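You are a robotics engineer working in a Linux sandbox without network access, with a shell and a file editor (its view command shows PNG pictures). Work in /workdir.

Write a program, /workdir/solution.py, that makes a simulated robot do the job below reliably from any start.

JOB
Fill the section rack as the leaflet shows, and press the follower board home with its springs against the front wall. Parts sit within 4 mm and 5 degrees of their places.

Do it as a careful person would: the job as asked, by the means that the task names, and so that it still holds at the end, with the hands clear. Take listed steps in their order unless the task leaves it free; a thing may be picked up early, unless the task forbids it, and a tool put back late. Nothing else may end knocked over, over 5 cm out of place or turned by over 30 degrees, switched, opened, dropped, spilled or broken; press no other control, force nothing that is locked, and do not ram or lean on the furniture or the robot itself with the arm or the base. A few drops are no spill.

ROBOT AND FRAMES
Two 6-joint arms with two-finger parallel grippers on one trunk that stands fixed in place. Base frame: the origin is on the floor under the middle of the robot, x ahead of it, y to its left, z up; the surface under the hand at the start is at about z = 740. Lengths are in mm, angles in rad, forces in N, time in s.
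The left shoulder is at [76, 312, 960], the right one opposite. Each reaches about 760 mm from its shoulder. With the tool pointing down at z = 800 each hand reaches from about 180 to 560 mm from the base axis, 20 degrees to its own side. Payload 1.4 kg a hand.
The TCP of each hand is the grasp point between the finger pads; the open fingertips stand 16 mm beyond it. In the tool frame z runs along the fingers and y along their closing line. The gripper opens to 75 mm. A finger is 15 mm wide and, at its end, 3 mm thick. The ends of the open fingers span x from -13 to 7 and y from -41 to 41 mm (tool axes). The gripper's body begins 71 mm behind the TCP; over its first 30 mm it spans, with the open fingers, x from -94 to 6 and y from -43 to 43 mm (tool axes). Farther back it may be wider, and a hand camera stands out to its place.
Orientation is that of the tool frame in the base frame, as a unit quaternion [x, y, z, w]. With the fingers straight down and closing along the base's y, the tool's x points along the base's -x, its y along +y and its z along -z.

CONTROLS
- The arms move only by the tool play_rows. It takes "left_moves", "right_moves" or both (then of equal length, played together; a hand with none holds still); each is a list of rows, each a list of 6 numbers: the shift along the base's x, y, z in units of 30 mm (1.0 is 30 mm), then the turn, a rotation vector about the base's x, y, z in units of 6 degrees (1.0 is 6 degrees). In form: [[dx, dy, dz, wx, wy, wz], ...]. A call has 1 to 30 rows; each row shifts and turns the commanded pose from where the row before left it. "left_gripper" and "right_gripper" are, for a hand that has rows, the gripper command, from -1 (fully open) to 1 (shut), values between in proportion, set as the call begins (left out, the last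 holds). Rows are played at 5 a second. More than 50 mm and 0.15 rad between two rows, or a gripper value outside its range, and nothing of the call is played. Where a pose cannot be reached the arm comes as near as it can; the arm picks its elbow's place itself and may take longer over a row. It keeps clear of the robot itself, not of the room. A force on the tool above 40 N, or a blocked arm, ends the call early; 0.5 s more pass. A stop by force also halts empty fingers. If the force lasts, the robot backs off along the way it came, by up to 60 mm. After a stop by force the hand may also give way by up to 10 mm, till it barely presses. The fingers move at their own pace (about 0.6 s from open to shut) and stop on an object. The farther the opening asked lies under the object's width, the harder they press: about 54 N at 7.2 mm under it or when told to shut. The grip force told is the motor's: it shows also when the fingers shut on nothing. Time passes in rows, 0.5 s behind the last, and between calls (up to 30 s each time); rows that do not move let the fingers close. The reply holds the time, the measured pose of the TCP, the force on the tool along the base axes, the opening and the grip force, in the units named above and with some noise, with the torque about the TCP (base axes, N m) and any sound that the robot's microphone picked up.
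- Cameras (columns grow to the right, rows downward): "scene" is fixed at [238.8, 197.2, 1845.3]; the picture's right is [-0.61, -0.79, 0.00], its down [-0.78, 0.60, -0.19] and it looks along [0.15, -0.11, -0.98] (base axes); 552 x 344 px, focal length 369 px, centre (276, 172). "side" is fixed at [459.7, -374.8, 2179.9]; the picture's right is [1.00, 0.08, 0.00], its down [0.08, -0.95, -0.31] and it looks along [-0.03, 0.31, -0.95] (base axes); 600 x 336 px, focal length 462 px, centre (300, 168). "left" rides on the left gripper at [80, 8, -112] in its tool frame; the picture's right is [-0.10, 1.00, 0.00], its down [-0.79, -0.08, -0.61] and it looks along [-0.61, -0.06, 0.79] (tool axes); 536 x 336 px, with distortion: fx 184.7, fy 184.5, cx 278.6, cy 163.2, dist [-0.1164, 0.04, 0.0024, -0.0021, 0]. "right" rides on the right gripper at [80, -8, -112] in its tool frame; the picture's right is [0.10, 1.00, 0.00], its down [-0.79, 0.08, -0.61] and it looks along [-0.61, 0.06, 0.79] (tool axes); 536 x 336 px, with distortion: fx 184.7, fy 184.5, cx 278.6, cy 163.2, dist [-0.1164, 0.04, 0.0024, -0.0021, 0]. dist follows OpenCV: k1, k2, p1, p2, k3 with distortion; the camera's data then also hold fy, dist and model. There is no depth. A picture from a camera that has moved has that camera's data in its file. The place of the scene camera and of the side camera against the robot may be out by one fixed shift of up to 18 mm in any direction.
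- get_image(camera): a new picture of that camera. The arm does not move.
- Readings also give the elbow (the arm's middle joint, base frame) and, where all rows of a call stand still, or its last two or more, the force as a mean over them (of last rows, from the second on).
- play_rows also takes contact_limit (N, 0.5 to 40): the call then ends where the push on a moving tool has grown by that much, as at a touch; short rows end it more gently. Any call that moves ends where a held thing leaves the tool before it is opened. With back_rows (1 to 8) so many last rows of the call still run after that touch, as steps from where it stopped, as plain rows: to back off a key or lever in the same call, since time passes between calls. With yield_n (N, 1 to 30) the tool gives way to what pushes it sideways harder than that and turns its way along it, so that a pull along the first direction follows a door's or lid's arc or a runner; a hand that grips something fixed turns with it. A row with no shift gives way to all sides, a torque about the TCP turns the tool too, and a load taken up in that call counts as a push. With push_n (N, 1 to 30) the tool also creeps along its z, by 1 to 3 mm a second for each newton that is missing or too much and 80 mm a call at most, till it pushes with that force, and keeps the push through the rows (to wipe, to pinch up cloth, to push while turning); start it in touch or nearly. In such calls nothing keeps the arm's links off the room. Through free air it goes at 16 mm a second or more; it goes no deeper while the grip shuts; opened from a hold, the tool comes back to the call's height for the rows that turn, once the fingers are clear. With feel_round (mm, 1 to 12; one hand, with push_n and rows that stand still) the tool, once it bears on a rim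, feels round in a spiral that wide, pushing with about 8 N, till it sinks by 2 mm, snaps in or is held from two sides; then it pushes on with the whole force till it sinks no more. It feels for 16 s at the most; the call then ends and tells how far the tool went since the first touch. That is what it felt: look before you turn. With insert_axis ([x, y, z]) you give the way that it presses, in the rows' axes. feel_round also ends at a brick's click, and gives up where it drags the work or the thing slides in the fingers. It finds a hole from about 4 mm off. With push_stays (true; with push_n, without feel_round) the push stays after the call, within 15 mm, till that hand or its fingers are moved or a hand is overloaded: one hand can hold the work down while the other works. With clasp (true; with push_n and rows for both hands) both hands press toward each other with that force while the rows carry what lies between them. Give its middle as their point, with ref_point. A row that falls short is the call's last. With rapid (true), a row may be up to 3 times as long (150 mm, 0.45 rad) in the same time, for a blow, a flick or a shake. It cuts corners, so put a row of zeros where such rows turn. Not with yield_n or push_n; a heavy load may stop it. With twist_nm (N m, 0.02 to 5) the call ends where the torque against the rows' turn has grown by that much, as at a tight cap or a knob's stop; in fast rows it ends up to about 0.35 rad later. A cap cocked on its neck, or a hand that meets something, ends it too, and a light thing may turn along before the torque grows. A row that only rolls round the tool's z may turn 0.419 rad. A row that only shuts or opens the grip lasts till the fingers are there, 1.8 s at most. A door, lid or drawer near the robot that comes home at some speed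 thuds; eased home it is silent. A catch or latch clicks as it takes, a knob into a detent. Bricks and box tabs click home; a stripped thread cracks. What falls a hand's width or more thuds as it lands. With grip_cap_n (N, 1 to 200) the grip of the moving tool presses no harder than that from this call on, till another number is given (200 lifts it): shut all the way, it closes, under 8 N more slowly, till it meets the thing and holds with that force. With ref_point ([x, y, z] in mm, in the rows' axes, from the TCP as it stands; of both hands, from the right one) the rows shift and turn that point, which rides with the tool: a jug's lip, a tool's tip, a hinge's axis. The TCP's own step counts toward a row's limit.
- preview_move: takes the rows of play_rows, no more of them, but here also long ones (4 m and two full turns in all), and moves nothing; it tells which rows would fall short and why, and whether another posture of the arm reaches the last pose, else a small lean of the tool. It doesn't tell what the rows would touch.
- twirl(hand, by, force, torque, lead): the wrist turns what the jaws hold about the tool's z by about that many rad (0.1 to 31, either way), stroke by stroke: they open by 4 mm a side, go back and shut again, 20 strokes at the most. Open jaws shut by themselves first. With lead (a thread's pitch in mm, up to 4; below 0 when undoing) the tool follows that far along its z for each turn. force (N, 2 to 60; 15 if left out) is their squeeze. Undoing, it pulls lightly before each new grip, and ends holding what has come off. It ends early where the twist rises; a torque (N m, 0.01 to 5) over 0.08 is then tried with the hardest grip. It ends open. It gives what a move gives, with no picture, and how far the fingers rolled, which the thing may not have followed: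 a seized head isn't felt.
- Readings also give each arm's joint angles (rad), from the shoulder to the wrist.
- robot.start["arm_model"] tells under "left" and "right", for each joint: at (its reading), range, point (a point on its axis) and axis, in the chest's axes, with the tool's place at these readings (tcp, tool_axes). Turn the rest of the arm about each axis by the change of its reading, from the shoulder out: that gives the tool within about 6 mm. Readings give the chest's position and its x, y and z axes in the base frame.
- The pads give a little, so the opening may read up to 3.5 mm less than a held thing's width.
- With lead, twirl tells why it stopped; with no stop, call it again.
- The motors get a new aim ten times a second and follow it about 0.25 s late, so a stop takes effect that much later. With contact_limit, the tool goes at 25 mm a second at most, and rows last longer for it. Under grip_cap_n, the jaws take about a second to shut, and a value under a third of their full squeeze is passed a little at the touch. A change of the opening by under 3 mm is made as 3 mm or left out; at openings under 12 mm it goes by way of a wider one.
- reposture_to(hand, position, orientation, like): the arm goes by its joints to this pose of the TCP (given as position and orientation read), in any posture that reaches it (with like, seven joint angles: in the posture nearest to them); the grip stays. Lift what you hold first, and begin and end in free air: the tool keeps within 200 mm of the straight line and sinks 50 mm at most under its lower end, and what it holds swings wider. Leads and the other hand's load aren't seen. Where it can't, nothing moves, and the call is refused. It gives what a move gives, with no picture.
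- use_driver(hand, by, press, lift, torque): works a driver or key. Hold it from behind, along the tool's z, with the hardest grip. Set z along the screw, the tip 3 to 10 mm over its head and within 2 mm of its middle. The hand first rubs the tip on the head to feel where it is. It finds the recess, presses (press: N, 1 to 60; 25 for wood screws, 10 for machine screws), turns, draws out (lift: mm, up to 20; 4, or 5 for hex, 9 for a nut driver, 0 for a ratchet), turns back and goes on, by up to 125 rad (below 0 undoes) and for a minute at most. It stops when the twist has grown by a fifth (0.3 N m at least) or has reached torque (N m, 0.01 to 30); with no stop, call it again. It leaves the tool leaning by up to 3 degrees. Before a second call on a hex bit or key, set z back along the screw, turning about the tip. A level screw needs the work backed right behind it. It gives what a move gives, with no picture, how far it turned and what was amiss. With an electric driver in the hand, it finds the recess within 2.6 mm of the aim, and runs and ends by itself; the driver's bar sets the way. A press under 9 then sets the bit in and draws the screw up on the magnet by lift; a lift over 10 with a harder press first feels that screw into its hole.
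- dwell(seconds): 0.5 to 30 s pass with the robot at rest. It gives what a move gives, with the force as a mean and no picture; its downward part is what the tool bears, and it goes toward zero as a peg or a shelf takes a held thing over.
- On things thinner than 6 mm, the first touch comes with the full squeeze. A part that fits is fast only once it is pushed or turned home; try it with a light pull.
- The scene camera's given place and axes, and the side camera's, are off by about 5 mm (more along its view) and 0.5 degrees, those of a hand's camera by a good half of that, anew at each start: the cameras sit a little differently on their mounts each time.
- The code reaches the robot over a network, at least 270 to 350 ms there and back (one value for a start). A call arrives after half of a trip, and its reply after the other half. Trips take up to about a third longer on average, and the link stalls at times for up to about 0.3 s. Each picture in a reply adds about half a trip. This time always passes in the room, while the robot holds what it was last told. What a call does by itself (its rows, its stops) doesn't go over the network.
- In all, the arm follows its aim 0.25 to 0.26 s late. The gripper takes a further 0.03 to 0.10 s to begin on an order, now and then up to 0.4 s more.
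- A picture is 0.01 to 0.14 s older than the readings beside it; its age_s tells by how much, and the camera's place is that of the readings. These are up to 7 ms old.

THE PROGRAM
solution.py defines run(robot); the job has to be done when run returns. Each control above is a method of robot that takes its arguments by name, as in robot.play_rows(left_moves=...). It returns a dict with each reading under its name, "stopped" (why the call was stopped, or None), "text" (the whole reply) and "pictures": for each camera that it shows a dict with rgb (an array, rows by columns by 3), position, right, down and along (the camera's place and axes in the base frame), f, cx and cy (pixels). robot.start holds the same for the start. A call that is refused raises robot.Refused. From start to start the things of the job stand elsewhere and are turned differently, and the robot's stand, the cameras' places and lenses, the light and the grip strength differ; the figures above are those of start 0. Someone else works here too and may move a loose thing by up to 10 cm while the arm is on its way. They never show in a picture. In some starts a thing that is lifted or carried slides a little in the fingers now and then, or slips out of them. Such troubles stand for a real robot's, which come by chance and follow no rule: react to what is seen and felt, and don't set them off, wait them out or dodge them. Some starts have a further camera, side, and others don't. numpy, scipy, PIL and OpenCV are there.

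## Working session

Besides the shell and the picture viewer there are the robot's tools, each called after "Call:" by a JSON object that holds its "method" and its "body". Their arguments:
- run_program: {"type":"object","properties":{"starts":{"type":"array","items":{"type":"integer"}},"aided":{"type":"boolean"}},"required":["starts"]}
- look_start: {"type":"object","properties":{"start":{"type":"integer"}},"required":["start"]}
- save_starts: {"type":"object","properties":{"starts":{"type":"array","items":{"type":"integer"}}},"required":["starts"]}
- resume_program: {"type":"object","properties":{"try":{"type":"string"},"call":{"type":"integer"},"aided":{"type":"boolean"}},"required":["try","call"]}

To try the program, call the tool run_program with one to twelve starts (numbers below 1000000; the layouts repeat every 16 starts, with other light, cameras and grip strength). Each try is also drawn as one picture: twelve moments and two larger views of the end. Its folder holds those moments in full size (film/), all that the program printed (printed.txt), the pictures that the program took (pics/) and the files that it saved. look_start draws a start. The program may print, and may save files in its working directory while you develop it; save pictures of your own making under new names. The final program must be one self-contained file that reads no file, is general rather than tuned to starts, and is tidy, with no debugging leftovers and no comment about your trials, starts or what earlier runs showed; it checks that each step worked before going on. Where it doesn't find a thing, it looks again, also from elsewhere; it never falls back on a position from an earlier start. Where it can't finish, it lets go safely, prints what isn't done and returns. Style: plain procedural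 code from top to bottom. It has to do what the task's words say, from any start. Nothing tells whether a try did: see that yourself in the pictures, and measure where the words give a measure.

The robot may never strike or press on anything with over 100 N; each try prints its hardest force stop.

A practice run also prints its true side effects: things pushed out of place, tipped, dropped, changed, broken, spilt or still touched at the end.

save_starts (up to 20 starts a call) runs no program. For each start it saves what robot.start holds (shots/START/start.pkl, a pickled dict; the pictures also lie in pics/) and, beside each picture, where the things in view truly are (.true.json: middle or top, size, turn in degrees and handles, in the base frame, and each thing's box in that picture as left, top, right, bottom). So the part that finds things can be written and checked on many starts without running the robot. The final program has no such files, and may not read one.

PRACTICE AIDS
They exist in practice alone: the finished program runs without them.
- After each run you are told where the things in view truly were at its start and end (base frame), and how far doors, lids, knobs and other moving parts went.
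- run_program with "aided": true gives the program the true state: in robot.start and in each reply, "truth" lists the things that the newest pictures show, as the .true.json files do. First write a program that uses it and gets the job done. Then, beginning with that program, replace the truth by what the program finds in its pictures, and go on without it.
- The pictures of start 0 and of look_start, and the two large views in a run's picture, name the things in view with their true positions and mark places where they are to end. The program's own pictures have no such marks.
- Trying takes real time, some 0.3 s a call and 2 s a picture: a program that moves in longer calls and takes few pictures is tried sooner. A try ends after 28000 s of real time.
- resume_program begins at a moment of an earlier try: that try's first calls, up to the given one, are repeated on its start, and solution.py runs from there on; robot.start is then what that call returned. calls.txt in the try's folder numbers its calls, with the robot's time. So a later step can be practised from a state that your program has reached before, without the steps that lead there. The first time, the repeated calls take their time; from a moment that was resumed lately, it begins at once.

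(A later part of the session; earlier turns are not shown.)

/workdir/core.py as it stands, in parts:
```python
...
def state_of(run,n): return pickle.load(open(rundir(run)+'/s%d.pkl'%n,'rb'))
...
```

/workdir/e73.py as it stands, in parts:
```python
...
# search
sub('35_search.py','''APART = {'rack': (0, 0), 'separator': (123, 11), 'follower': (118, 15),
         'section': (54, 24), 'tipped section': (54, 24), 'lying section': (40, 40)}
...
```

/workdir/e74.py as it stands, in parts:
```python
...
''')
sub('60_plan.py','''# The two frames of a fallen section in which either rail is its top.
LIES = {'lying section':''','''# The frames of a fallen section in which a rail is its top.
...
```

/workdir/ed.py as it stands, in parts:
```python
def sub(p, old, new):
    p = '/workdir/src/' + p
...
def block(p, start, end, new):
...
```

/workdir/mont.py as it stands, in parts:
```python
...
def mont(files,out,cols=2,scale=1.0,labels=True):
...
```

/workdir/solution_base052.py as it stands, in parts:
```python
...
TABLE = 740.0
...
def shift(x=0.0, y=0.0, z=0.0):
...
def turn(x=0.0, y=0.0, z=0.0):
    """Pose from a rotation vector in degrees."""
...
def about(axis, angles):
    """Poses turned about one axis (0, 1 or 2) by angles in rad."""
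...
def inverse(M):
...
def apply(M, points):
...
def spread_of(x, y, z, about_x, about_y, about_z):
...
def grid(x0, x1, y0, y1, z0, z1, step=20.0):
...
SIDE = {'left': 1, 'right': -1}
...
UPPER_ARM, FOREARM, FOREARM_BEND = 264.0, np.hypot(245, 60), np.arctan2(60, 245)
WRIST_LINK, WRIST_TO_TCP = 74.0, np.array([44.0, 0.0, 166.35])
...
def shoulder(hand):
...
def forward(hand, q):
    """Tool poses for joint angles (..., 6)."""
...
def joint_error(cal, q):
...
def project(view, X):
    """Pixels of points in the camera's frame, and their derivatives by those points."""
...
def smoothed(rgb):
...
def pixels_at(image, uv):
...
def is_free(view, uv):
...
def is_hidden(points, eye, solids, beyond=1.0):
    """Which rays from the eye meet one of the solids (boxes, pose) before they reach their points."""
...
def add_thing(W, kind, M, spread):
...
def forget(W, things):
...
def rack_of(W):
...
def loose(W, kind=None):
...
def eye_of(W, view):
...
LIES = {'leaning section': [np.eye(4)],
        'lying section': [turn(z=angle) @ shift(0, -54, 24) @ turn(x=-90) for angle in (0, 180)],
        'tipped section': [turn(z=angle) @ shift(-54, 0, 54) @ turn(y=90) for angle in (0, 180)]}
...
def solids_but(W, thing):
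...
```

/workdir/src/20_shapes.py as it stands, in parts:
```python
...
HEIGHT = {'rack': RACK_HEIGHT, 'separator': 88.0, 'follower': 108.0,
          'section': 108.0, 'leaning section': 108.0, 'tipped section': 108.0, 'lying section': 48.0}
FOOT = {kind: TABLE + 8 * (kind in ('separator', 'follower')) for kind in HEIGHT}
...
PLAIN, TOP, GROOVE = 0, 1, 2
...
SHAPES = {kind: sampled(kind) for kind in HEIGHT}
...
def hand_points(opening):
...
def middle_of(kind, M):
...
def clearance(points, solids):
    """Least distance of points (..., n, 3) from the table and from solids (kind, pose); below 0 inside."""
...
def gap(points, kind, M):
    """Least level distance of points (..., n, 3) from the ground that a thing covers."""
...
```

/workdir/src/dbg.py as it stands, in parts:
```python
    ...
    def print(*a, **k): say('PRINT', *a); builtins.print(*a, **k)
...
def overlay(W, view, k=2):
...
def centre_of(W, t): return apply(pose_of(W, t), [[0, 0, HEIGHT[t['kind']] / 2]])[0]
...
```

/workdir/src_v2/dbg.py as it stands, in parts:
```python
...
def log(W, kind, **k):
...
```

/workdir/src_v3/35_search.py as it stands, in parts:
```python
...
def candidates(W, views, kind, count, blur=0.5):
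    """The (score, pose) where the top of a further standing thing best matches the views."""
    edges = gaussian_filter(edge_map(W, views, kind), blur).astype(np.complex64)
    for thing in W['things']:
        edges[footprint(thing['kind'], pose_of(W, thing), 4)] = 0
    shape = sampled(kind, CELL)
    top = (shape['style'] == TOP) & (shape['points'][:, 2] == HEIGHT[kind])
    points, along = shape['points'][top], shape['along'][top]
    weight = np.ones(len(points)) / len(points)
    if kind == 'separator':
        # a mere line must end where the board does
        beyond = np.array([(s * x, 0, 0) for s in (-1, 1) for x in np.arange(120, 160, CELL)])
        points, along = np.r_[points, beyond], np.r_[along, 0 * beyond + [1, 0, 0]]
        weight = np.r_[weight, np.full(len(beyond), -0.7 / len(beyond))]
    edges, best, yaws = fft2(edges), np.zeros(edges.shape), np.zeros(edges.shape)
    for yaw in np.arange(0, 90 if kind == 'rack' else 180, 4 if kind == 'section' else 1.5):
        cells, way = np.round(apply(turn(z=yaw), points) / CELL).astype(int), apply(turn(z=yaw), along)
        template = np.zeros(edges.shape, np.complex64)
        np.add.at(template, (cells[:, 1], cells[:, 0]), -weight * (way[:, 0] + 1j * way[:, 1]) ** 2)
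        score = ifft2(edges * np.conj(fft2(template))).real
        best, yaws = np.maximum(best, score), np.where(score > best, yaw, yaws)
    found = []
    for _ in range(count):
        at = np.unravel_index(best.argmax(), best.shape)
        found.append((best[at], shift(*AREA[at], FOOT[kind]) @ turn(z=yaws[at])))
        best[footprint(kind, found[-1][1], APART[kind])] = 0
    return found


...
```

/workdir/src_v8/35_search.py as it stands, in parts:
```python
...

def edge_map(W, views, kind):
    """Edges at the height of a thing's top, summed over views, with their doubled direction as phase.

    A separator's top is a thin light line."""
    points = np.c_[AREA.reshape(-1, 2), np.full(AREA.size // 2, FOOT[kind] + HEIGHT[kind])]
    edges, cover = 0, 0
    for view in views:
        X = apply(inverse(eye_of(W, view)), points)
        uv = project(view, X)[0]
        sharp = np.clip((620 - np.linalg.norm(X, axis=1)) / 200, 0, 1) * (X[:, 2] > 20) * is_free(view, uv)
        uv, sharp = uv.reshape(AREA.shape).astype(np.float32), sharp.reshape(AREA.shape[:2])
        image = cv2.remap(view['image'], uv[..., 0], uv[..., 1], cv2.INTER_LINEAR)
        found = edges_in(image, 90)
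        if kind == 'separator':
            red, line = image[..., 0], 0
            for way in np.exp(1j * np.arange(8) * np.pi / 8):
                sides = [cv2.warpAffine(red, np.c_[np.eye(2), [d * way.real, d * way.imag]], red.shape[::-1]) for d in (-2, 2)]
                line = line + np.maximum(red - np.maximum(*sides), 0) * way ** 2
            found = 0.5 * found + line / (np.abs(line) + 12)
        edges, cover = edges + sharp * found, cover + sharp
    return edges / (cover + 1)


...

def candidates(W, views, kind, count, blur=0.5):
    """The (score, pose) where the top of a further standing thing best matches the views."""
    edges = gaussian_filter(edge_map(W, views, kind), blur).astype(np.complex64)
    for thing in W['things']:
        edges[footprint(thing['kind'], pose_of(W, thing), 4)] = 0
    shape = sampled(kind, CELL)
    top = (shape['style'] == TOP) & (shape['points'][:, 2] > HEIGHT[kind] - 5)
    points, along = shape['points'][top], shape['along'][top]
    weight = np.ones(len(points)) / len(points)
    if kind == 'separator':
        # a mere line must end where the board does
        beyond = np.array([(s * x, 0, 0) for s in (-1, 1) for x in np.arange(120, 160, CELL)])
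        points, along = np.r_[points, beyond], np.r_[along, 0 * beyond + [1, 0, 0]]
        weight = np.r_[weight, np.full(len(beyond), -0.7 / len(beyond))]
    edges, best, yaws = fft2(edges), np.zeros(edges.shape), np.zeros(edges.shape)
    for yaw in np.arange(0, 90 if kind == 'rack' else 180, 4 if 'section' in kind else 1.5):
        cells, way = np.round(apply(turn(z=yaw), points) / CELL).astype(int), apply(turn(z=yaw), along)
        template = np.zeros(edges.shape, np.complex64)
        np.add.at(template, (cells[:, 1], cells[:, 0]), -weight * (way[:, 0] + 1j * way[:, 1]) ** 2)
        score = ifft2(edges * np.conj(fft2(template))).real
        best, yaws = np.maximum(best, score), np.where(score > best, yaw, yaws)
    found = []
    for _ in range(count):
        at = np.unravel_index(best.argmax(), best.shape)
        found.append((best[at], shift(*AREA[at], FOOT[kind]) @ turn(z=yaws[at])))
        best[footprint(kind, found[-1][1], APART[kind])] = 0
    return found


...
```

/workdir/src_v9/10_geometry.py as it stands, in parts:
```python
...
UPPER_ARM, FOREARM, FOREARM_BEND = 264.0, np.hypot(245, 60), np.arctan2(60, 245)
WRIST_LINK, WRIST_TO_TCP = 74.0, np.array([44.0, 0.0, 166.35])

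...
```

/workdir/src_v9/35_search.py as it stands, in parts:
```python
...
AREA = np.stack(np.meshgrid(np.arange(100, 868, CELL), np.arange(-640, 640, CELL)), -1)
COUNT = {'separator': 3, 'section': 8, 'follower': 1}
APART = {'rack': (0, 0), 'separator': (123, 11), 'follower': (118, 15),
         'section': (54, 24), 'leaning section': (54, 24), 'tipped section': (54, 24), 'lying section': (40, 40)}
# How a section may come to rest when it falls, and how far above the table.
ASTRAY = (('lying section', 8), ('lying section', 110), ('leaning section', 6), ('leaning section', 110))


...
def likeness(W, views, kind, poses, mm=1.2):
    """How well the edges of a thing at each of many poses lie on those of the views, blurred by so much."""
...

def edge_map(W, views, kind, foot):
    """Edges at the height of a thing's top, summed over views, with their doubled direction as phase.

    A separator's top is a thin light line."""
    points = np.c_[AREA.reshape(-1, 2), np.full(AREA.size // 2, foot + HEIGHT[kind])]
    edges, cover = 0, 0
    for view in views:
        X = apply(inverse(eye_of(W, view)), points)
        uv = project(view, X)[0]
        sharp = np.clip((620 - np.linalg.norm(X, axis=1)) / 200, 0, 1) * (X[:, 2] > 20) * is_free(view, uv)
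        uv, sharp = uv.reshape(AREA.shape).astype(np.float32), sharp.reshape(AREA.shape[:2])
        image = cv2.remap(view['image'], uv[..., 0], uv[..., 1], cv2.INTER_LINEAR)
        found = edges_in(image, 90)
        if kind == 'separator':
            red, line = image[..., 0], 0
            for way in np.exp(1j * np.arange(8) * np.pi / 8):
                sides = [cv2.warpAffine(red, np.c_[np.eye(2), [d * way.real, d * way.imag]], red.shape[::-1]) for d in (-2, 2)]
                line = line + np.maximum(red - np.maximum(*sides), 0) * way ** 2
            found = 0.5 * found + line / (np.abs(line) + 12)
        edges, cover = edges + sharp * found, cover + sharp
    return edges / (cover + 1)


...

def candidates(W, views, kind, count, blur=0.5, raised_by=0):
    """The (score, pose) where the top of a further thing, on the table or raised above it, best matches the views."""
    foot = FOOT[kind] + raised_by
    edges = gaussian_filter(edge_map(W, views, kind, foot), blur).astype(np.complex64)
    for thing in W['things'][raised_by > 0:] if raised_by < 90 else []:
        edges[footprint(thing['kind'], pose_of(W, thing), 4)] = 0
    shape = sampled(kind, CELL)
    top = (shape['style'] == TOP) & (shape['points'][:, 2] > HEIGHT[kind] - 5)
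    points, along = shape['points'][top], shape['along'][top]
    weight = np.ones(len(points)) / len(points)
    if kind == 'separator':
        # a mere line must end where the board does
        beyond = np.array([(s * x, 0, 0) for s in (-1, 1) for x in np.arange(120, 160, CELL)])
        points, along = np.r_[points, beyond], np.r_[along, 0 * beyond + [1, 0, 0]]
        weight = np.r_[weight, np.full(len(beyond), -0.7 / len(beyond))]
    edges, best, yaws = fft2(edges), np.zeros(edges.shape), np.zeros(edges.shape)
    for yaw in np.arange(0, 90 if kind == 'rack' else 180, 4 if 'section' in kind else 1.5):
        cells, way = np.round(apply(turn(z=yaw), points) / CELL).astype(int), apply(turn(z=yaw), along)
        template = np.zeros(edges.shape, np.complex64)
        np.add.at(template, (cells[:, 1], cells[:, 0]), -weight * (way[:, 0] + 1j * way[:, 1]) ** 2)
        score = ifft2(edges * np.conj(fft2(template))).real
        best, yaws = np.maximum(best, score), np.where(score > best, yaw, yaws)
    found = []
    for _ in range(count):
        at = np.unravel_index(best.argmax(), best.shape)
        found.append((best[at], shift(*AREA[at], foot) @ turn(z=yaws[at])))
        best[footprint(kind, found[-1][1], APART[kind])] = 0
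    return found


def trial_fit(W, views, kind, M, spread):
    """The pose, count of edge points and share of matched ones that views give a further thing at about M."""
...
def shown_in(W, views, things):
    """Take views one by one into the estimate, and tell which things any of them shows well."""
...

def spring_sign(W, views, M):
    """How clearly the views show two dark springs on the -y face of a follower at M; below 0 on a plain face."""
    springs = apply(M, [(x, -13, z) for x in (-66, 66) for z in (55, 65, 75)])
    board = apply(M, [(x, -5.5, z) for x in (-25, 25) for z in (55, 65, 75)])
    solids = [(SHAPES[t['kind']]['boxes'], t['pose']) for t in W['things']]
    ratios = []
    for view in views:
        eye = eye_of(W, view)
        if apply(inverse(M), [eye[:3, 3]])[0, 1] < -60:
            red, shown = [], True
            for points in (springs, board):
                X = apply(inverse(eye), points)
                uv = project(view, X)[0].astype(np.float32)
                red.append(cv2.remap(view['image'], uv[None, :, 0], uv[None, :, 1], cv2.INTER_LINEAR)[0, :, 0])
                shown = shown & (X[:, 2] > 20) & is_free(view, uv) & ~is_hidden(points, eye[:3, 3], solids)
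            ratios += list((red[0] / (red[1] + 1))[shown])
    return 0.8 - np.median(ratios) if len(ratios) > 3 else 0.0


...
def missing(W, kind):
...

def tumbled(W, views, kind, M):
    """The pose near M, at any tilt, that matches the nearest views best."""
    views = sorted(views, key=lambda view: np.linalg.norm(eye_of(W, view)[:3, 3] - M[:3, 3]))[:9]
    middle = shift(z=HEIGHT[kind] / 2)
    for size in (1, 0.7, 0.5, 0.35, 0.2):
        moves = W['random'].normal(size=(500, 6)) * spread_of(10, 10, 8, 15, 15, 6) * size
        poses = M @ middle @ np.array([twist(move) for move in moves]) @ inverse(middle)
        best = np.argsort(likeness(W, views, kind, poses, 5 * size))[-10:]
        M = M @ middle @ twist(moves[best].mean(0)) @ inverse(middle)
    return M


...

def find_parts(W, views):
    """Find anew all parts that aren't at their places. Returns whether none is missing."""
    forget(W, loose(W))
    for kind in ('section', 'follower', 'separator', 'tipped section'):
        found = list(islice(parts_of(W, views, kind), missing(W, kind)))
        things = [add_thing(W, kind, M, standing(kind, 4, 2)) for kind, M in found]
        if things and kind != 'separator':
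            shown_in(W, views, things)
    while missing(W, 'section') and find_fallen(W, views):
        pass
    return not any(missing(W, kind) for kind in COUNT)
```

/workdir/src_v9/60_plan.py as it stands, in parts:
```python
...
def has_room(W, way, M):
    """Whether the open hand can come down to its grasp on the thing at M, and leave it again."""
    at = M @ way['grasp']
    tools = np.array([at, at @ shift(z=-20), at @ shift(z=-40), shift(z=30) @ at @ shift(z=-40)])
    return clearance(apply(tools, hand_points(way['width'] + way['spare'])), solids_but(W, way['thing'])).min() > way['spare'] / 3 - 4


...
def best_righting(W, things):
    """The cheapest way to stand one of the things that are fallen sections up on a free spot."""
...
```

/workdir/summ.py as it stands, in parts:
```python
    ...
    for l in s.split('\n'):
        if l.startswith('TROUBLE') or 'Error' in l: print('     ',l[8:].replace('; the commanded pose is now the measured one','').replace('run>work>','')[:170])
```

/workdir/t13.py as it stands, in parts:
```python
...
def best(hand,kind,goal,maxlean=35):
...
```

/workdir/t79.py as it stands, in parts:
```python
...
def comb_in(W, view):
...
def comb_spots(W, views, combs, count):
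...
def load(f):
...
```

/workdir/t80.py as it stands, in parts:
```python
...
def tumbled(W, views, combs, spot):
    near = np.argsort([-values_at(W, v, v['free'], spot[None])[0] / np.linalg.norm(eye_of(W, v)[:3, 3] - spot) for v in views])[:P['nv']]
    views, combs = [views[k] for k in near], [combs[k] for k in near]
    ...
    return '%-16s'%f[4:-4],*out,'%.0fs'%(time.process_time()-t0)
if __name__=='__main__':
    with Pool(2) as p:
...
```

```bash
cd /workdir; export OMP_NUM_THREADS=1 OPENBLAS_NUM_THREADS=1; sed -i "s/\[-values_at(W, v, v\['free'\], spot\[None\])\[0\] \//[-1.0 * values_at(W, v, v['free'], spot[None])[0] \//" t80.py; time python3 t80.py
```

```text
041_start112_12  [6.3 d  4 tilt 89/90 share 0.69/0.65 n1327] [6.1 d  4 tilt 89/90 share 0.70/0.66 n1333] 5s
041_start120_16  [7.8 d  2 tilt 88/90 share 0.70/0.68 n1044] [6.8 d  2 tilt 88/90 share 0.70/0.67 n1050] 5s
041_start120_21  [9.7 d  1 tilt 88/90 share 0.57/0.46 n1345] [8.6 d  3 tilt 89/90 share 0.64/0.63 n1365] 5s
043_start131_11  [5.4 d  3 tilt 28/31 share 0.68/0.61 n1016] [5.4 d  3 tilt 28/31 share 0.68/0.61 n1016] 5s
043_start131_15  [4.9 d 12 tilt 87/90 share 0.44/0.41 n 892] [4.6 d 21 tilt 84/90 share 0.39/0.38 n 873] 5s
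043_start131_30  [4.9 d  4 tilt 89/90 share 0.68/0.56 n 846] [4.9 d  4 tilt 89/90 share 0.68/0.55 n 846] 5s
044_start136_13  [4.1 d  2 tilt 64/64 share 0.73/0.56 n 813] [4.0 d  2 tilt 64/64 share 0.73/0.56 n 815] 5s
044_start136_8   [6.5 d  3 tilt 89/90 share 0.70/0.64 n1145] [5.2 d  3 tilt 89/90 share 0.70/0.65 n1145] 5s
044_start137_12  [5.9 d  6 tilt 85/86 share 0.70/0.57 n1289] [6.4 d 11 tilt 88/90 share 0.50/0.47 n 756] 5s
044_start137_18  [5.3 d  6 tilt 81/82 share 0.70/0.57 n1271] [6.1 d  8 tilt 87/90 share 0.68/0.44 n 747] 5s
044_start137_27  [5.3 d  9 tilt 86/90 share 0.66/0.61 n1102] [7.2 d  6 tilt 89/90 share 0.69/0.54 n1389] 5s
044_start137_36  [4.9 d  6 tilt 88/90 share 0.65/0.64 n1064] [7.2 d  5 tilt 89/90 share 0.71/0.57 n1339] 5s
044_start137_9   [5.8 d 12 tilt 78/90 share 0.49/0.45 n 730] [6.0 d 12 tilt 79/90 share 0.49/0.46 n 730] 5s
044_start138_12  [6.5 d  1 tilt 75/76 share 0.70/0.60 n1704] [4.2 d  8 tilt 70/90 share 0.40/0.38 n 775] 5s
044_start138_15  [7.0 d  1 tilt 75/76 share 0.72/0.61 n1709] [7.8 d  3 tilt 89/90 share 0.74/0.70 n1087] 5s
044_start138_32  [6.4 d  1 tilt 68/69 share 0.70/0.59 n1498] [7.4 d  2 tilt 89/90 share 0.73/0.68 n1084] 5s
044_start138_9   [6.7 d  1 tilt 75/76 share 0.69/0.62 n1749] [6.5 d  1 tilt 75/76 share 0.69/0.62 n1752] 5s
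044_start139_10  [7.6 d  7 tilt 89/90 share 0.69/0.58 n1408] [6.3 d  7 tilt 89/90 share 0.69/0.58 n1406] 5s
044_start140_12  [7.8 d 11 tilt 88/90 share 0.75/0.43 n1047] [7.4 d 11 tilt 88/90 share 0.75/0.64 n1047] 5s
044_start140_16  [7.9 d 11 tilt 88/90 share 0.76/0.70 n1047] [7.8 d  8 tilt 86/88 share 0.68/0.53 n1256] 5s
044_start140_28  [8.9 d  8 tilt 87/89 share 0.68/0.45 n1525] [9.6 d  9 tilt 88/89 share 0.65/0.60 n1538] 5s
044_start142_22  [7.7 d  6 tilt 89/90 share 0.75/0.51 n1064] [6.9 d  6 tilt 87/90 share 0.72/0.66 n1084] 5s
044_start143_13  [8.5 d  5 tilt 89/90 share 0.75/0.48 n1118] [8.2 d  4 tilt 89/90 share 0.74/0.48 n1129] 5s
051_start157_12  [6.9 d  4 tilt 51/53 share 0.62/0.52 n1442] [7.8 d  4 tilt 52/53 share 0.65/0.62 n1449] 5s
051_start157_30  [6.2 d  5 tilt 89/90 share 0.61/0.61 n1195] [5.8 d  4 tilt 89/90 share 0.63/0.62 n1176] 5s
051_start158_16  [9.4 d  7 tilt 81/82 share 0.69/0.61 n1209] [6.9 d  6 tilt 86/90 share 0.61/0.54 n1329] 5s
051_start158_8   [2.3 d 74 tilt 28/90 share 0.31/0.31 n 511] [0.9 d374 tilt 23/82 share 0.18/0.15 n 458] 4s
051_start160_13  [4.3 d  2 tilt 60/61 share 0.66/0.45 n 937] [1.2 d219 tilt 81/61 share 0.16/0.15 n 996] 5s
051_start160_8   [3.7 d  2 tilt 51/51 share 0.70/0.48 n 855] [1.2 d257 tilt 23/51 share 0.18/0.16 n1026] 5s
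051_start161_22  [9.2 d  5 tilt 88/90 share 0.73/0.69 n1217] [8.6 d  5 tilt 89/90 share 0.73/0.58 n1216] 5s
051_start161_9   [1.4 d237 tilt 87/83 share 0.22/0.20 n 991] [1.2 d254 tilt 33/83 share 0.26/0.22 n 826] 5s
051_start162_10  [7.3 d  6 tilt 87/90 share 0.68/0.65 n1136] [7.1 d  7 tilt 87/90 share 0.69/0.66 n1139] 5s
051_start165_12  [5.4 d 28 tilt 89/30 share 0.42/0.41 n1454] [5.8 d  4 tilt 88/90 share 0.70/0.64 n 995] 5s
051_start165_8   [5.7 d 21 tilt 89/32 share 0.46/0.46 n1122] [5.3 d 16 tilt  9/32 share 0.41/0.40 n1468] 5s
real	1m24.664s
user	2m34.044s
sys	0m9.004s
```

```bash
cd /workdir; export OMP_NUM_THREADS=1 OPENBLAS_NUM_THREADS=1; cat > t81.py <<'E'
from t80 import *
ims=[]
for name in ('044_start137_9','043_start131_15','051_start158_8'):
    W,views,O=load('odd/%s.pkl'%name); combs=[comb_in(W,v) for v in views]
    s,p=comb_spots(W,views,combs,1)[0]; M,sc=tumbled(W,views,combs,p); add_thing(W,'leaning section',M,spread_of(3,3,3,3,3,2))
    out=[]
    for v,c in zip(views,combs):
        X=apply(inverse(eye_of(W,v)),[O[0][0]]); uv=project(v,X)[0]
        if X[0,2]>20 and is_free(v,uv)[0]:
            im=overlay(W,v,2); im[...,0]=np.maximum(im[...,0],cv2.resize(c*255,None,fx=2,fy=2).astype(np.uint8)); u,w=(2*uv[0]).astype(int)
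            out.append((np.linalg.norm(X),np.pad(im,((125,125),(125,125),(0,0)))[w:w+250,u:u+250]))
    out.sort(key=lambda o:o[0]); ims+=[o[1] for o in out[:5]]
mont(ims,'v/a.png',5)
E
python3 t81.py
```

```text
(no output)
```

View /workdir/v/a.png

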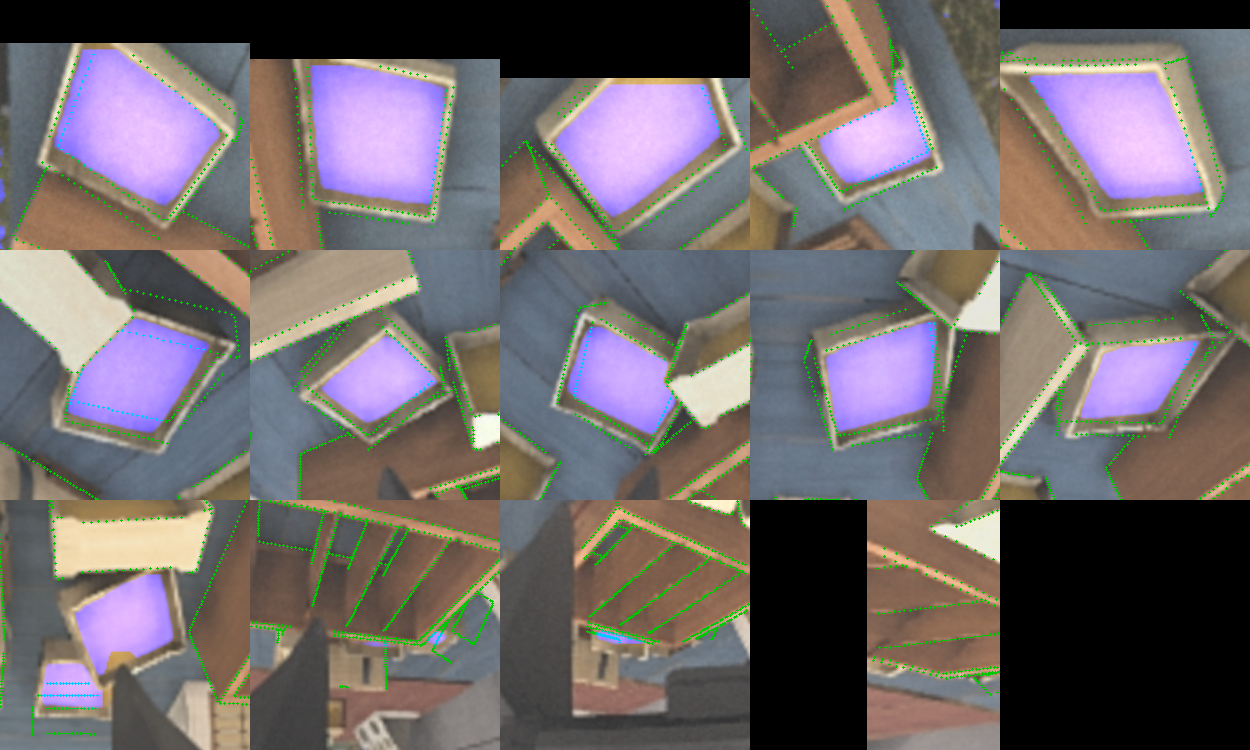

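```bash
cd /workdir; export OMP_NUM_THREADS=1 OPENBLAS_NUM_THREADS=1; python3 - <<'E'
from ed import *
sub('35_search.py',"""# How a section may come to rest when it falls, and how far above the table.
ASTRAY = (('lying section', 8), ('lying section', 110), ('leaning section', 6), ('leaning section', 110))
""","""MIDDLE = shift(z=HEIGHT['section'] / 2)
COMB = grid(-39, 39, 0, 0, -39, 39, 26)
""")
sub('35_search.py',"""APART = {'rack': (0, 0), 'separator': (123, 11), 'follower': (118, 15),
         'section': (54, 24), 'leaning section': (54, 24), 'tipped section': (54, 24), 'lying section': (40, 40)}""",
"""APART = {'rack': (0, 0), 'separator': (123, 11), 'follower': (118, 15), 'section': (54, 24), 'tipped section': (54, 24)}""")
sub('35_search.py',"def edge_map(W, views, kind, foot):","def edge_map(W, views, kind):")
sub('35_search.py',"np.full(AREA.size // 2, foot + HEIGHT[kind])]","np.full(AREA.size // 2, FOOT[kind] + HEIGHT[kind])]")
sub('35_search.py','''def candidates(W, views, kind, count, blur=0.5, raised_by=0):
    """The (score, pose) where the top of a further thing, on the table or raised above it, best matches the views."""
    foot = FOOT[kind] + raised_by
    edges = gaussian_filter(edge_map(W, views, kind, foot), blur).astype(np.complex64)
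    for thing in W['things'][raised_by > 0:] if raised_by < 90 else []:''','''def candidates(W, views, kind, count, blur=0.5):
    """The (score, pose) where the top of a further standing thing best matches the views."""
    edges = gaussian_filter(edge_map(W, views, kind), blur).astype(np.complex64)
    for thing in W['things']:''')
sub('35_search.py',"""    top = (shape['style'] == TOP) & (shape['points'][:, 2] > HEIGHT[kind] - 5)
""","""    top = (shape['style'] == TOP) & (shape['points'][:, 2] == HEIGHT[kind])
""")
sub('35_search.py',"shift(*AREA[at], foot)","shift(*AREA[at], FOOT[kind])")
block('35_search.py',"def tumbled(","def find_parts(",'''def comb_at(W, view, points):
    """How much a view shows the yellow of a comb at points."""
    X = apply(inverse(eye_of(W, view)), points)
    uv = project(view, X)[0]
    red, green, blue = np.log(pixels_at(view['image'], uv) + 5).T
    return np.clip((1.5 * green - blue - 0.5 * red - 0.17) / 0.1, 0, 1) * (red > green) * (X[:, 2] > 20) * is_free(view, uv)


def comb_spots(W, views, count):
    """Points over the table where the views agree best on a comb that is none of the loose parts'."""
    points, votes, spots = grid(150, 750, -640, 640, TABLE + 24, TABLE + 180, 14), 0, []
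    for view in views:
        yellow = comb_at(W, view, points)
        yellow[yellow > 0] *= ~is_hidden(points[yellow > 0], eye_of(W, view)[:3, 3], boxes_of(loose(W)), np.inf)
        votes = votes + yellow
    for _ in range(count):
        spots.append(points[votes.argmax()])
        votes[np.linalg.norm(points - spots[-1], axis=1) < 75] = 0
    return spots


def comb_likeness(W, views, middles):
    """How well the views show a comb at each of many poses, where its own frame and other things let them."""
    points, total = apply(middles, COMB).reshape(-1, 3), 0
    for view in views:
        eye = eye_of(W, view)[:3, 3]
        ray = (eye - middles[:, None, :3, 3]) @ middles[:, :3, :3] - COMB
        framed = np.abs(COMB + ray * 24 / np.abs(ray[..., 1:2])).max(-1).ravel() < 51
        yellow = comb_at(W, view, points)
        total = total + np.where(framed, yellow - 0.3, -0.3 * yellow) * ~is_hidden(points, eye, boxes_of(W['things']))
    return total.reshape(len(middles), -1).mean(1)


def scattered(W, poses, count, mm, degrees):
    """So many poses in all, drawn at random around the given ones."""
    moves = W['random'].normal(size=(count, 6)) * spread_of(mm, mm, mm, degrees, degrees, degrees)
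    M = about(0, moves[:, 3]) @ about(1, moves[:, 4]) @ about(2, moves[:, 5])
    M[:, :3, 3] = moves[:, :3]
    return np.resize(poses, M.shape) @ M


def tumbled(W, views, spot):
    """The pose of a section near a spot, turned any way, that matches the nearest views best."""
    views = [view for view in views if is_free(view, project(view, apply(inverse(eye_of(W, view)), [spot]))[0])]
    views = sorted(views, key=lambda view: np.linalg.norm(eye_of(W, view)[:3, 3] - spot))[:10]
    middles = scattered(W, shift(*spot), 8000, 25, 180)
    middles = middles[np.argsort(comb_likeness(W, views, middles))[-40:]]
    for size in (1, 0.8, 0.6, 0.45, 0.3, 0.2):
        middles = np.r_[middles, scattered(W, middles, 500, 8 * size, 12 * size)]
        edges = likeness(W, views, 'leaning section', middles @ inverse(MIDDLE), 5 * size)
        middles = middles[np.argsort(comb_likeness(W, views, middles) + 2 * edges)[-12:]]
    return middles[-1] @ inverse(MIDDLE)


def as_it_rests(M):
    """The (kind, pose) of a fallen section at M whose own z is most nearly up."""
    flips = [MIDDLE @ turn(x, y) @ inverse(MIDDLE) for x, y in product((0, 180), repeat=2)]
    return max(((kind, M @ flip @ inverse(LIES[kind][0])) for kind in LIES for flip in flips), key=lambda rest: rest[1][2, 2])


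def find_fallen(W, views):
    """Look for a section that lies or leans somewhere, be it on the rack or in it. Returns whether one is found."""
    known, spread, found = [middle_of(t['kind'], t['pose']) for t in W['things']], spread_of(3, 3, 3, 3, 3, 2), []
    for spot in comb_spots(W, views, 3):
        M = tumbled(W, views, spot)
        for angle in (0, 90):
            N = M @ MIDDLE @ turn(y=angle) @ inverse(MIDDLE)
            for _ in range(2):
                N, count, share = trial_fit(W, views, 'leaning section', N, spread)
            if share > 0.56 and count > 250 and np.linalg.norm(known[1:] - middle_of('section', N), axis=1).min() > 22:
                found.append((share, N))
    if found:
        shown_in(W, views, [add_thing(W, *as_it_rests(max(found, key=lambda result: result[0])[1]), spread)])
    return bool(found)


''')
sub('35_search.py',"""    solids = [(SHAPES[t['kind']]['boxes'], t['pose']) for t in W['things']]
    ratios = []""","""    ratios = []""")
sub('35_search.py',"~is_hidden(points, eye[:3, 3], solids)","~is_hidden(points, eye[:3, 3], boxes_of(W['things']))")
sub('35_search.py',"def spring_sign(",'''def boxes_of(things):
    return [(SHAPES[t['kind']]['boxes'], t['pose']) for t in things]


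def spring_sign(''')
E
cat > t82.py <<'E'
import core
from core import *
from multiprocessing import Pool
def load(f):
    W,views,O=pickle.load(open(f,'rb')); return W,[dict(v,image=smoothed(v['rgb'])) for v in views],O
def job(f):
    W,views,O=load(f); t0=time.process_time(); out=[]
    while missing(W,'section') and find_fallen(W,views):
        t=W['things'][-1]; c=centre_of(W,t); o=min(O,key=lambda o:np.linalg.norm(c-o[0])); N=t['pose']@LIES[t['kind']][0]
        out.append('[%s d%d tilt %d/%d]'%(t['kind'][:3],np.linalg.norm(c-o[0]),np.degrees(np.arccos(abs(N[2,2]))),min(o[1],180-o[1])))
    for v in views: v.pop('slopes',None); v.pop('image')
    pickle.dump((W,views,O),open(f.replace('odd/','odd2/'),'wb'))
    return '%-16s'%f[4:-4],'MISSING %d'%missing(W,'section') if missing(W,'section') else '',*out,'%.0fs'%(time.process_time()-t0)
if __name__=='__main__':
    with Pool(2) as p:
        for r in p.imap(job,sorted(glob.glob('odd/*%s*.pkl'%''.join(sys.argv[1:])))): print(*r,flush=True)
E
mkdir -p odd2; time python3 t82.py
```

```text
041_start112_12   [lyi d4 tilt 89/90] 26s
041_start120_16   [lyi d2 tilt 89/90] 23s
041_start120_21   [lyi d3 tilt 89/90] [lyi d2 tilt 89/90] 49s
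043_start131_11   [lea d3 tilt 28/31] 23s
043_start131_15   [lyi d4 tilt 89/90] 20s
043_start131_30   [lyi d3 tilt 89/90] 18s
044_start136_13   [lyi d2 tilt 63/64] 21s
044_start136_8    [lyi d3 tilt 89/90] 22s
044_start137_12   [lyi d5 tilt 85/86] [lyi d8 tilt 88/90] 51s
044_start137_18   [lyi d5 tilt 81/82] [lyi d8 tilt 88/90] [lea d6 tilt 3/3] 78s
044_start137_27   [lyi d5 tilt 89/90] [lyi d6 tilt 89/90] [lyi d7 tilt 89/90] 75s
044_start137_36   [lyi d5 tilt 89/90] [lyi d2 tilt 89/90] [lyi d4 tilt 89/90] [lyi d8 tilt 88/90] 103s
044_start137_9    [lyi d8 tilt 89/90] 22s
044_start138_12   [lyi d3 tilt 88/90] [lyi d1 tilt 75/76] 57s
044_start138_15   [lyi d3 tilt 89/90] [lyi d1 tilt 74/76] [lyi d5 tilt 86/90] 76s
044_start138_32   [lyi d2 tilt 89/90] [lyi d1 tilt 68/69] [lyi d6 tilt 84/90] 75s
044_start138_9    [lyi d1 tilt 75/76] 32s
044_start139_10   [lyi d7 tilt 89/90] 29s
044_start140_12   [lyi d11 tilt 88/90] 23s
044_start140_16   [lyi d11 tilt 88/90] [lyi d8 tilt 86/88] 50s
044_start140_28  MISSING 1 [lyi d10 tilt 88/90] [lyi d8 tilt 87/89] [lyi d8 tilt 86/88] 94s
044_start142_22   [lyi d6 tilt 88/90] 26s
044_start143_13   [lyi d4 tilt 89/90] 28s
051_start157_12   [lyi d4 tilt 52/53] 29s
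Still running in the background as job /tmp/bash_jobs.1000/7df0df254b93 (pid 13309).
```

```bash
cd /workdir; cat /tmp/bash_jobs.1000/7df0df254b93/stdout | tail -12; cat /tmp/bash_jobs.1000/7df0df254b93/stderr | tail -5; cat /tmp/bash_jobs.1000/7df0df254b93/rc; cmp solution.py solution_base052.py && echo solution is baseline
```

```text
044_start143_13   [lyi d4 tilt 89/90] 28s
051_start157_12   [lyi d4 tilt 52/53] 29s
051_start157_30   [lyi d6 tilt 89/90] 30s
051_start158_16   [lyi d7 tilt 81/82] [lyi d7 tilt 89/90] 58s
051_start158_8   MISSING 1 [lyi d7 tilt 89/90] 26s
051_start160_13   [lyi d2 tilt 60/61] 27s
051_start160_8    [lyi d2 tilt 51/51] 25s
051_start161_22  MISSING 1 [lyi d6 tilt 89/90] 48s
051_start161_9   MISSING 1 21s
051_start162_10   [lyi d5 tilt 89/90] 26s
051_start165_12  MISSING 1 [lyi d6 tilt 88/90] 59s
051_start165_8   MISSING 1 32s

real	12m25.112s
user	22m48.272s
sys	0m33.359s
0
solution is baseline
```

```bash
cd /workdir; export OMP_NUM_THREADS=1 OPENBLAS_NUM_THREADS=1; grep -h "leant" runs/0*/out.txt | sed -E "s/.*(the [a-z]+ [a-z ]+ leant on[^']*)'.*(\[array.*)/\1 \2/" | sort | uniq -c | sort -rn | head -12; grep -l leant runs/0*/out.txt; cat > t83.py <<'E'
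from core import *
def arm_line(hand,q):
    s=SIDE[hand]; heading,fore=-s*q[0],q[1]+q[2]-FOREARM_BEND; lean=np.pi-q[1]-q[2]-q[3]
    r=20+np.cumsum([UPPER_ARM*np.sin(q[1]),FOREARM*np.sin(fore),WRIST_LINK*np.sin(lean)]); z=np.cumsum([UPPER_ARM*np.cos(q[1]),FOREARM*np.cos(fore),-WRIST_LINK*np.cos(lean)])
    return np.c_[r*np.cos(heading),r*np.sin(heading),z]+shoulder(hand)
import re
W=state_of('051_start158',22)
for l in open('runs/051_start158/out.txt'):
    if 'leant' in l:
        q=np.radians([float(x) for x in re.findall(r'-?\d+\.',l.split('array')[-1])]); q=q+joint_error(W['cal']['right'],q)
        P=arm_line('right',q); M=forward('right',q); S=solids_but(W,None)
        print(P.round(),M[:3,3].round(),M[:3,2].round(2),[round(float(clearance(p[None],S))) for p in P],'hand',round(float(clearance(apply(M,hand_points(3)),S))))
E
python3 t83.py
```

```text
      1 the right forearm leant on something, up to 44 N [array([ 34.,  25., 147.,  17., 148., -74.])]
      1 the right forearm leant on something, up to 28 N [array([ 33.,  24., 149.,  14., 143., -77.])]
      1 the right forearm leant on something, up to 27 N [array([ 33.,  23., 148.,  19., 145., -76.])]
      1 the right forearm leant on something, up to 22 N [array([ 34.,  22., 148.,  24., 147., -74.])]
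      1 the right forearm leant on something, up to 22 N [array([ 33.,  23., 149.,  19., 145., -75.])]
      1 the right forearm leant on something, up to 20 N [array([ 34.,  22., 147.,  25., 148., -73.])]
      1 the right forearm leant on something, up to 16 N [array([ 32.,  23., 150.,  16., 141., -80.])]
runs/051_start158/out.txt
[[ 167. -233. 1202.]
 [ 240. -187.  965.]
 [ 230. -193.  892.]] [ 299. -337.  827.] [ 0.34 -0.72 -0.6 ] [365, 113, 57] hand 14
[[ 169. -229. 1200.]
 [ 241. -182.  963.]
 [ 234. -187.  889.]] [ 307. -330.  829.] [ 0.39 -0.72 -0.58] [362, 110, 50] hand 8
[[ 166. -231. 1202.]
 [ 241. -182.  966.]
 [ 229. -189.  894.]] [ 300. -337.  840.] [ 0.37 -0.76 -0.54] [365, 114, 57] hand 13
[[ 166. -231. 1202.]
 [ 244. -179.  968.]
 [ 234. -186.  895.]] [ 306. -333.  841.] [ 0.38 -0.75 -0.54] [365, 114, 54] hand 10
[[ 161. -232. 1204.]
 [ 242. -176.  971.]
 [ 227. -186.  899.]] [ 300. -335.  853.] [ 0.37 -0.78 -0.51] [369, 118, 61] hand 17
[[ 161. -232. 1204.]
 [ 246. -174.  973.]
 [ 231. -184.  901.]] [ 303. -334.  857.] [ 0.38 -0.78 -0.49] [369, 119, 60] hand 16
[[ 171. -224. 1198.]
 [ 246. -174.  962.]
 [ 236. -180.  889.]] [ 313. -328.  844.] [ 0.42 -0.76 -0.5 ] [359, 108, 46] hand 4
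```

```bash
cd /workdir; export OMP_NUM_THREADS=1 OPENBLAS_NUM_THREADS=1; python3 - <<'E'
from ed import *
sub('60_plan.py','''    """Whether the open hand can come down to its grasp on the thing at M, and leave it again."""
    at = M @ way['grasp']
    tools = np.array([at, at @ shift(z=-20), at @ shift(z=-40), shift(z=30) @ at @ shift(z=-40)])
    return clearance(apply(tools, hand_points(way['width'] + way['spare'])), solids_but(W, way['thing'])).min() > way['spare'] / 3 - 4
''','''    """Whether the open hand and the wrist can come down to the grasp on the thing at M, and leave it again."""
    at, solids = M @ way['grasp'], solids_but(W, way['thing'])
    tools = np.array([at, at @ shift(z=-20), at @ shift(z=-40), shift(z=30) @ at @ shift(z=-40)])
    return (clearance(apply(tools, [-WRIST_TO_TCP]), solids).min() > WRIST_RADIUS
            and clearance(apply(tools, hand_points(way['width'] + way['spare'])), solids).min() > way['spare'] / 3 - 4)
''')
sub('10_geometry.py',"WRIST_LINK, WRIST_TO_TCP = 74.0, np.array([44.0, 0.0, 166.35])","WRIST_LINK, WRIST_RADIUS, WRIST_TO_TCP = 74.0, 70.0, np.array([44.0, 0.0, 166.35])")
E
cat > t84.py <<'E'
import core
from core import *
from multiprocessing import Pool
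def job(f):
    W,views,O=pickle.load(open(f,'rb')); out=[]; t0=time.process_time()
    W.setdefault('stands',[]); W['stands']=[('stand',M) for _,M in W['stands']]
    if 'table' not in W or True:
        W['table']=np.array([205,-520]),np.array([max(rack_of(W)['pose'][0,3]+90,520),600])
    forget(W,loose(W,'section')[1:] if not any(gap([middle_of(t['kind'],t['pose'])],'rack',rack_of(W)['pose'])<20 for t in loose(W)) else [])
    for t in [t for t in loose(W) if ' ' in t['kind']]:
        way=best_righting(W,[t])
        out.append('[%s %s %s]'%(t['kind'][:3],centre_of(W,t).round(),'%.1f'%way['cost'] if way else 'NONE'))
    return '%-16s'%f[5:-4],*out,'%.0fs'%(time.process_time()-t0)
if __name__=='__main__':
    with Pool(2) as p:
        for r in p.imap(job,sorted(glob.glob('odd2/*%s*.pkl'%''.join(sys.argv[1:])))): print(*r,flush=True)
E
time timeout 560 python3 t84.py
```

```text
041_start112_12  [lyi [541. 107. 766.] 6.1] 1s
041_start120_16  [lyi [442. 240. 766.] 4.7] 2s
041_start120_21  [lyi [328. 226. 766.] 6.5] [lyi [448. 210. 762.] 4.8] 4s
043_start131_11  [lea [ 396. -227.  799.] 3.8] 1s
043_start131_15  [lyi [ 378. -218.  765.] NONE] 2s
043_start131_30  [lyi [ 224. -253.  765.] 5.4] 1s
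044_start136_13  [lyi [337. -28. 869.] 8.1] 2s
044_start136_8   [lyi [341. -70. 869.] 7.9] 2s
044_start137_12  [lyi [395.  64. 876.] 6.0] [lyi [324. 305. 766.] 5.2] 4s
044_start137_18  [lyi [388.  59. 878.] 6.3] [lyi [324. 306. 766.] 5.2] [lea [474.  74. 909.] 2.2] 5s
044_start137_27  [lyi [391.  76. 868.] 5.7] [lyi [577.  89. 763.] NONE] [lyi [324. 306. 766.] 5.2] 6s
044_start137_36  [lyi [392.  77. 868.] 5.7] [lyi [ 239. -152.  764.] NONE] [lyi [574.  89. 766.] NONE] [lyi [324. 305. 766.] 5.2] 7s
044_start137_9   [lyi [324. 306. 766.] 4.7] 1s
044_start138_12  [lyi [371. 206. 768.] NONE] [lyi [500.  46. 879.] 7.2] 4s
044_start138_15  [lyi [388. 215. 766.] 4.8] [lyi [500.  46. 879.] 7.2] [lyi [239. 194. 766.] 5.3] 7s
044_start138_32  [lyi [388. 215. 765.] 4.8] [lyi [454. -59. 872.] 7.6] [lyi [239. 194. 768.] 5.3] 8s
044_start138_9   [lyi [500.  46. 879.] 7.3] 1s
044_start139_10  [lyi [425. 137. 864.] 6.7] 2s
044_start140_12  [lyi [ 416. -266.  765.] 4.8] 1s
044_start140_16  [lyi [ 416. -266.  765.] 4.8] [lyi [475. 367. 782.] 4.9] 2s
044_start140_28  [lyi [ 415. -265.  765.] 4.8] [lyi [455. 219. 781.] 5.2] [lyi [475. 368. 782.] 4.9] 4s
044_start142_22  [tip [ 216. -180.  794.] 5.5] [lyi [ 406. -271.  765.] NONE] 3s
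044_start143_13  [lyi [474. 321. 765.] 5.0] 1s
051_start157_12  [lyi [460.  62. 877.] 6.7] 2s
051_start157_30  [lyi [566.  37. 764.] 5.8] 2s
051_start158_16  [tip [271. 274. 794.] 3.8] [lyi [ 468. -279.  786.] NONE] [lyi [ 585. -312.  764.] 6.8] 4s
051_start158_8   [lyi [ 584. -312.  764.] NONE] 1s
051_start160_13  [lyi [354.  80. 877.] 8.5] 2s
051_start160_8   [lyi [349. 128. 880.] 5.7] 1s
051_start161_22  [lyi [462. 301. 767.] 4.6] 1s
051_start161_9   0s
051_start162_10  [lyi [434. 293. 765.] 4.7] 1s
051_start165_12  [lyi [508. 479. 767.] 4.4] 2s
051_start165_8   0s
real	0m47.750s
user	1m26.217s
sys	0m2.819s
```

```bash
cd /workdir; grep -nE -B4 "come to its goal" runs/051_start157/out.txt | grep -vE "^[0-9]+-   [lr] dq|PRINT" | cut -c1-240 | head -40; echo; grep -h "^TROUBLE" runs/049*/out.txt runs/050*/out.txt runs/051*/out.txt | grep -v "test drop" | sed -E 's/stopped in row [0-9]+ //; s/; the commanded pose is now the measured one//; s/run>work>//; s/(left|right) //g' | cut -c9-150 | sort | uniq -c | sort -rn
```

```text
98-   39 grab      85 c [-227.8    3.8   53.3] z -0.8..-0.6 rot [ 0.1 -0.1 -1.9] T [-229.3    3.    54. ] tilt 0 foot 0 R 359 -3 -86
99-      grip 36.7
100-   40 lift      86 c [-226.4    6.8   83.2] z 27.9..30.6 rot [ 0.8 -1.  -1.8] T [-228.1    6.9   83. ] tilt 1 foot 29 R 359 -3 -86
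101-   41 insert    81/66 c [-41.6  96.8 217.8] z 160.9..167.0 rot [3.5 1.7 0.4] T [-42.4  96.2 219. ] tilt 5 foot 161 R 359 -3 -86
102:TROUBLE the left hand does not come to its goal in run>work>fill_rack>insert>enter_section>enter_rim>line_up>settle
--
117-   46 grab      86 c [-227.9    1.1   53.3] z -0.8..-0.6 rot [ 0.1 -0.1 -2.3] T [-229.6    0.    54. ] tilt 0 foot 0 R 359 -3 -86
118-      grip 36.4
119-   47 lift      85 c [-227.2    0.9   80.3] z 25.3..27.3 rot [-0.6 -0.8 -2.5] T [-229.6    0.    81. ] tilt 0 foot 27 R 359 -3 -86
120-   48 insert    79/67 c [-43.3  94.5 216.9] z 160.3..165.8 rot [3.2 1.5 0.7] T [-44.5  94.3 219. ] tilt 4 foot 161 R 359 -3 -86
121:TROUBLE the left hand does not come to its goal in run>work>fill_rack>insert>enter_section>enter_rim>line_up>settle
--
136-   53 grab      83 c [-229.1   -3.1   53.4] z -0.8..-0.5 rot [ 0.1 -0.1 -2. ] T [-229.8   -4.    54. ] tilt 0 foot 0 R 359 -3 -86
137-      grip 36.6
138-   54 lift      85 c [-228.7   -5.8   80.1] z 25.3..26.9 rot [-0.2 -0.7 -2. ] T [-231.    -5.9   81. ] tilt 0 foot 27 R 359 -3 -86
139-   55 insert    79/59 c [-51.3  97.4 207.4] z 144.9..163.3 rot [ 2.4  8.8 -0.1] T [-50.3  97.7 209. ] tilt 10 foot 146 R 359 -3 -86
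140:TROUBLE the left hand does not come to its goal in run>work>fill_rack>insert>enter_section>enter_rim>line_up>settle

     19 a section is missing or cannot be stood up in fill_rack>fetch>pick_up
      4 the section is not where it should be in fill_rack>seat_parts>look
      4 the arm stopped short: (hand): the arm was blocked in put_back>set_down>follow>play
      3 the hand does not come to its goal in fill_rack>insert>enter_section>enter_rim>line_up>settle
      3 the arm stopped short: (hand): the held thing the tool in fill_rack>insert>travel>follow>play
      2 the fingers have missed the section in fill_rack>fetch>pick_up>grab
      2 the arm stopped short: (hand): the arm was blocked in run>put_back>set_down>follow>play
      1 the section is not where it should be in fill_rack>fetch>pick_up>move>lift>look
      1 the rack is not where it should be in bring_rack_near>drag>grab>look
      1 the fingers have missed the section in fill_rack>seat_parts>grab
      1 the arm stopped short: (hand): the held thing the tool in fill_rack>fetch>pick_up>lift>go_through>follow>play
      1 no section can be brought to its place in fill_rack>fetch>pick_up
      1 a section lies on the rack and cannot be taken in clear_rack
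      1 a section does not sit at its place in fill_rack>seat_parts
```

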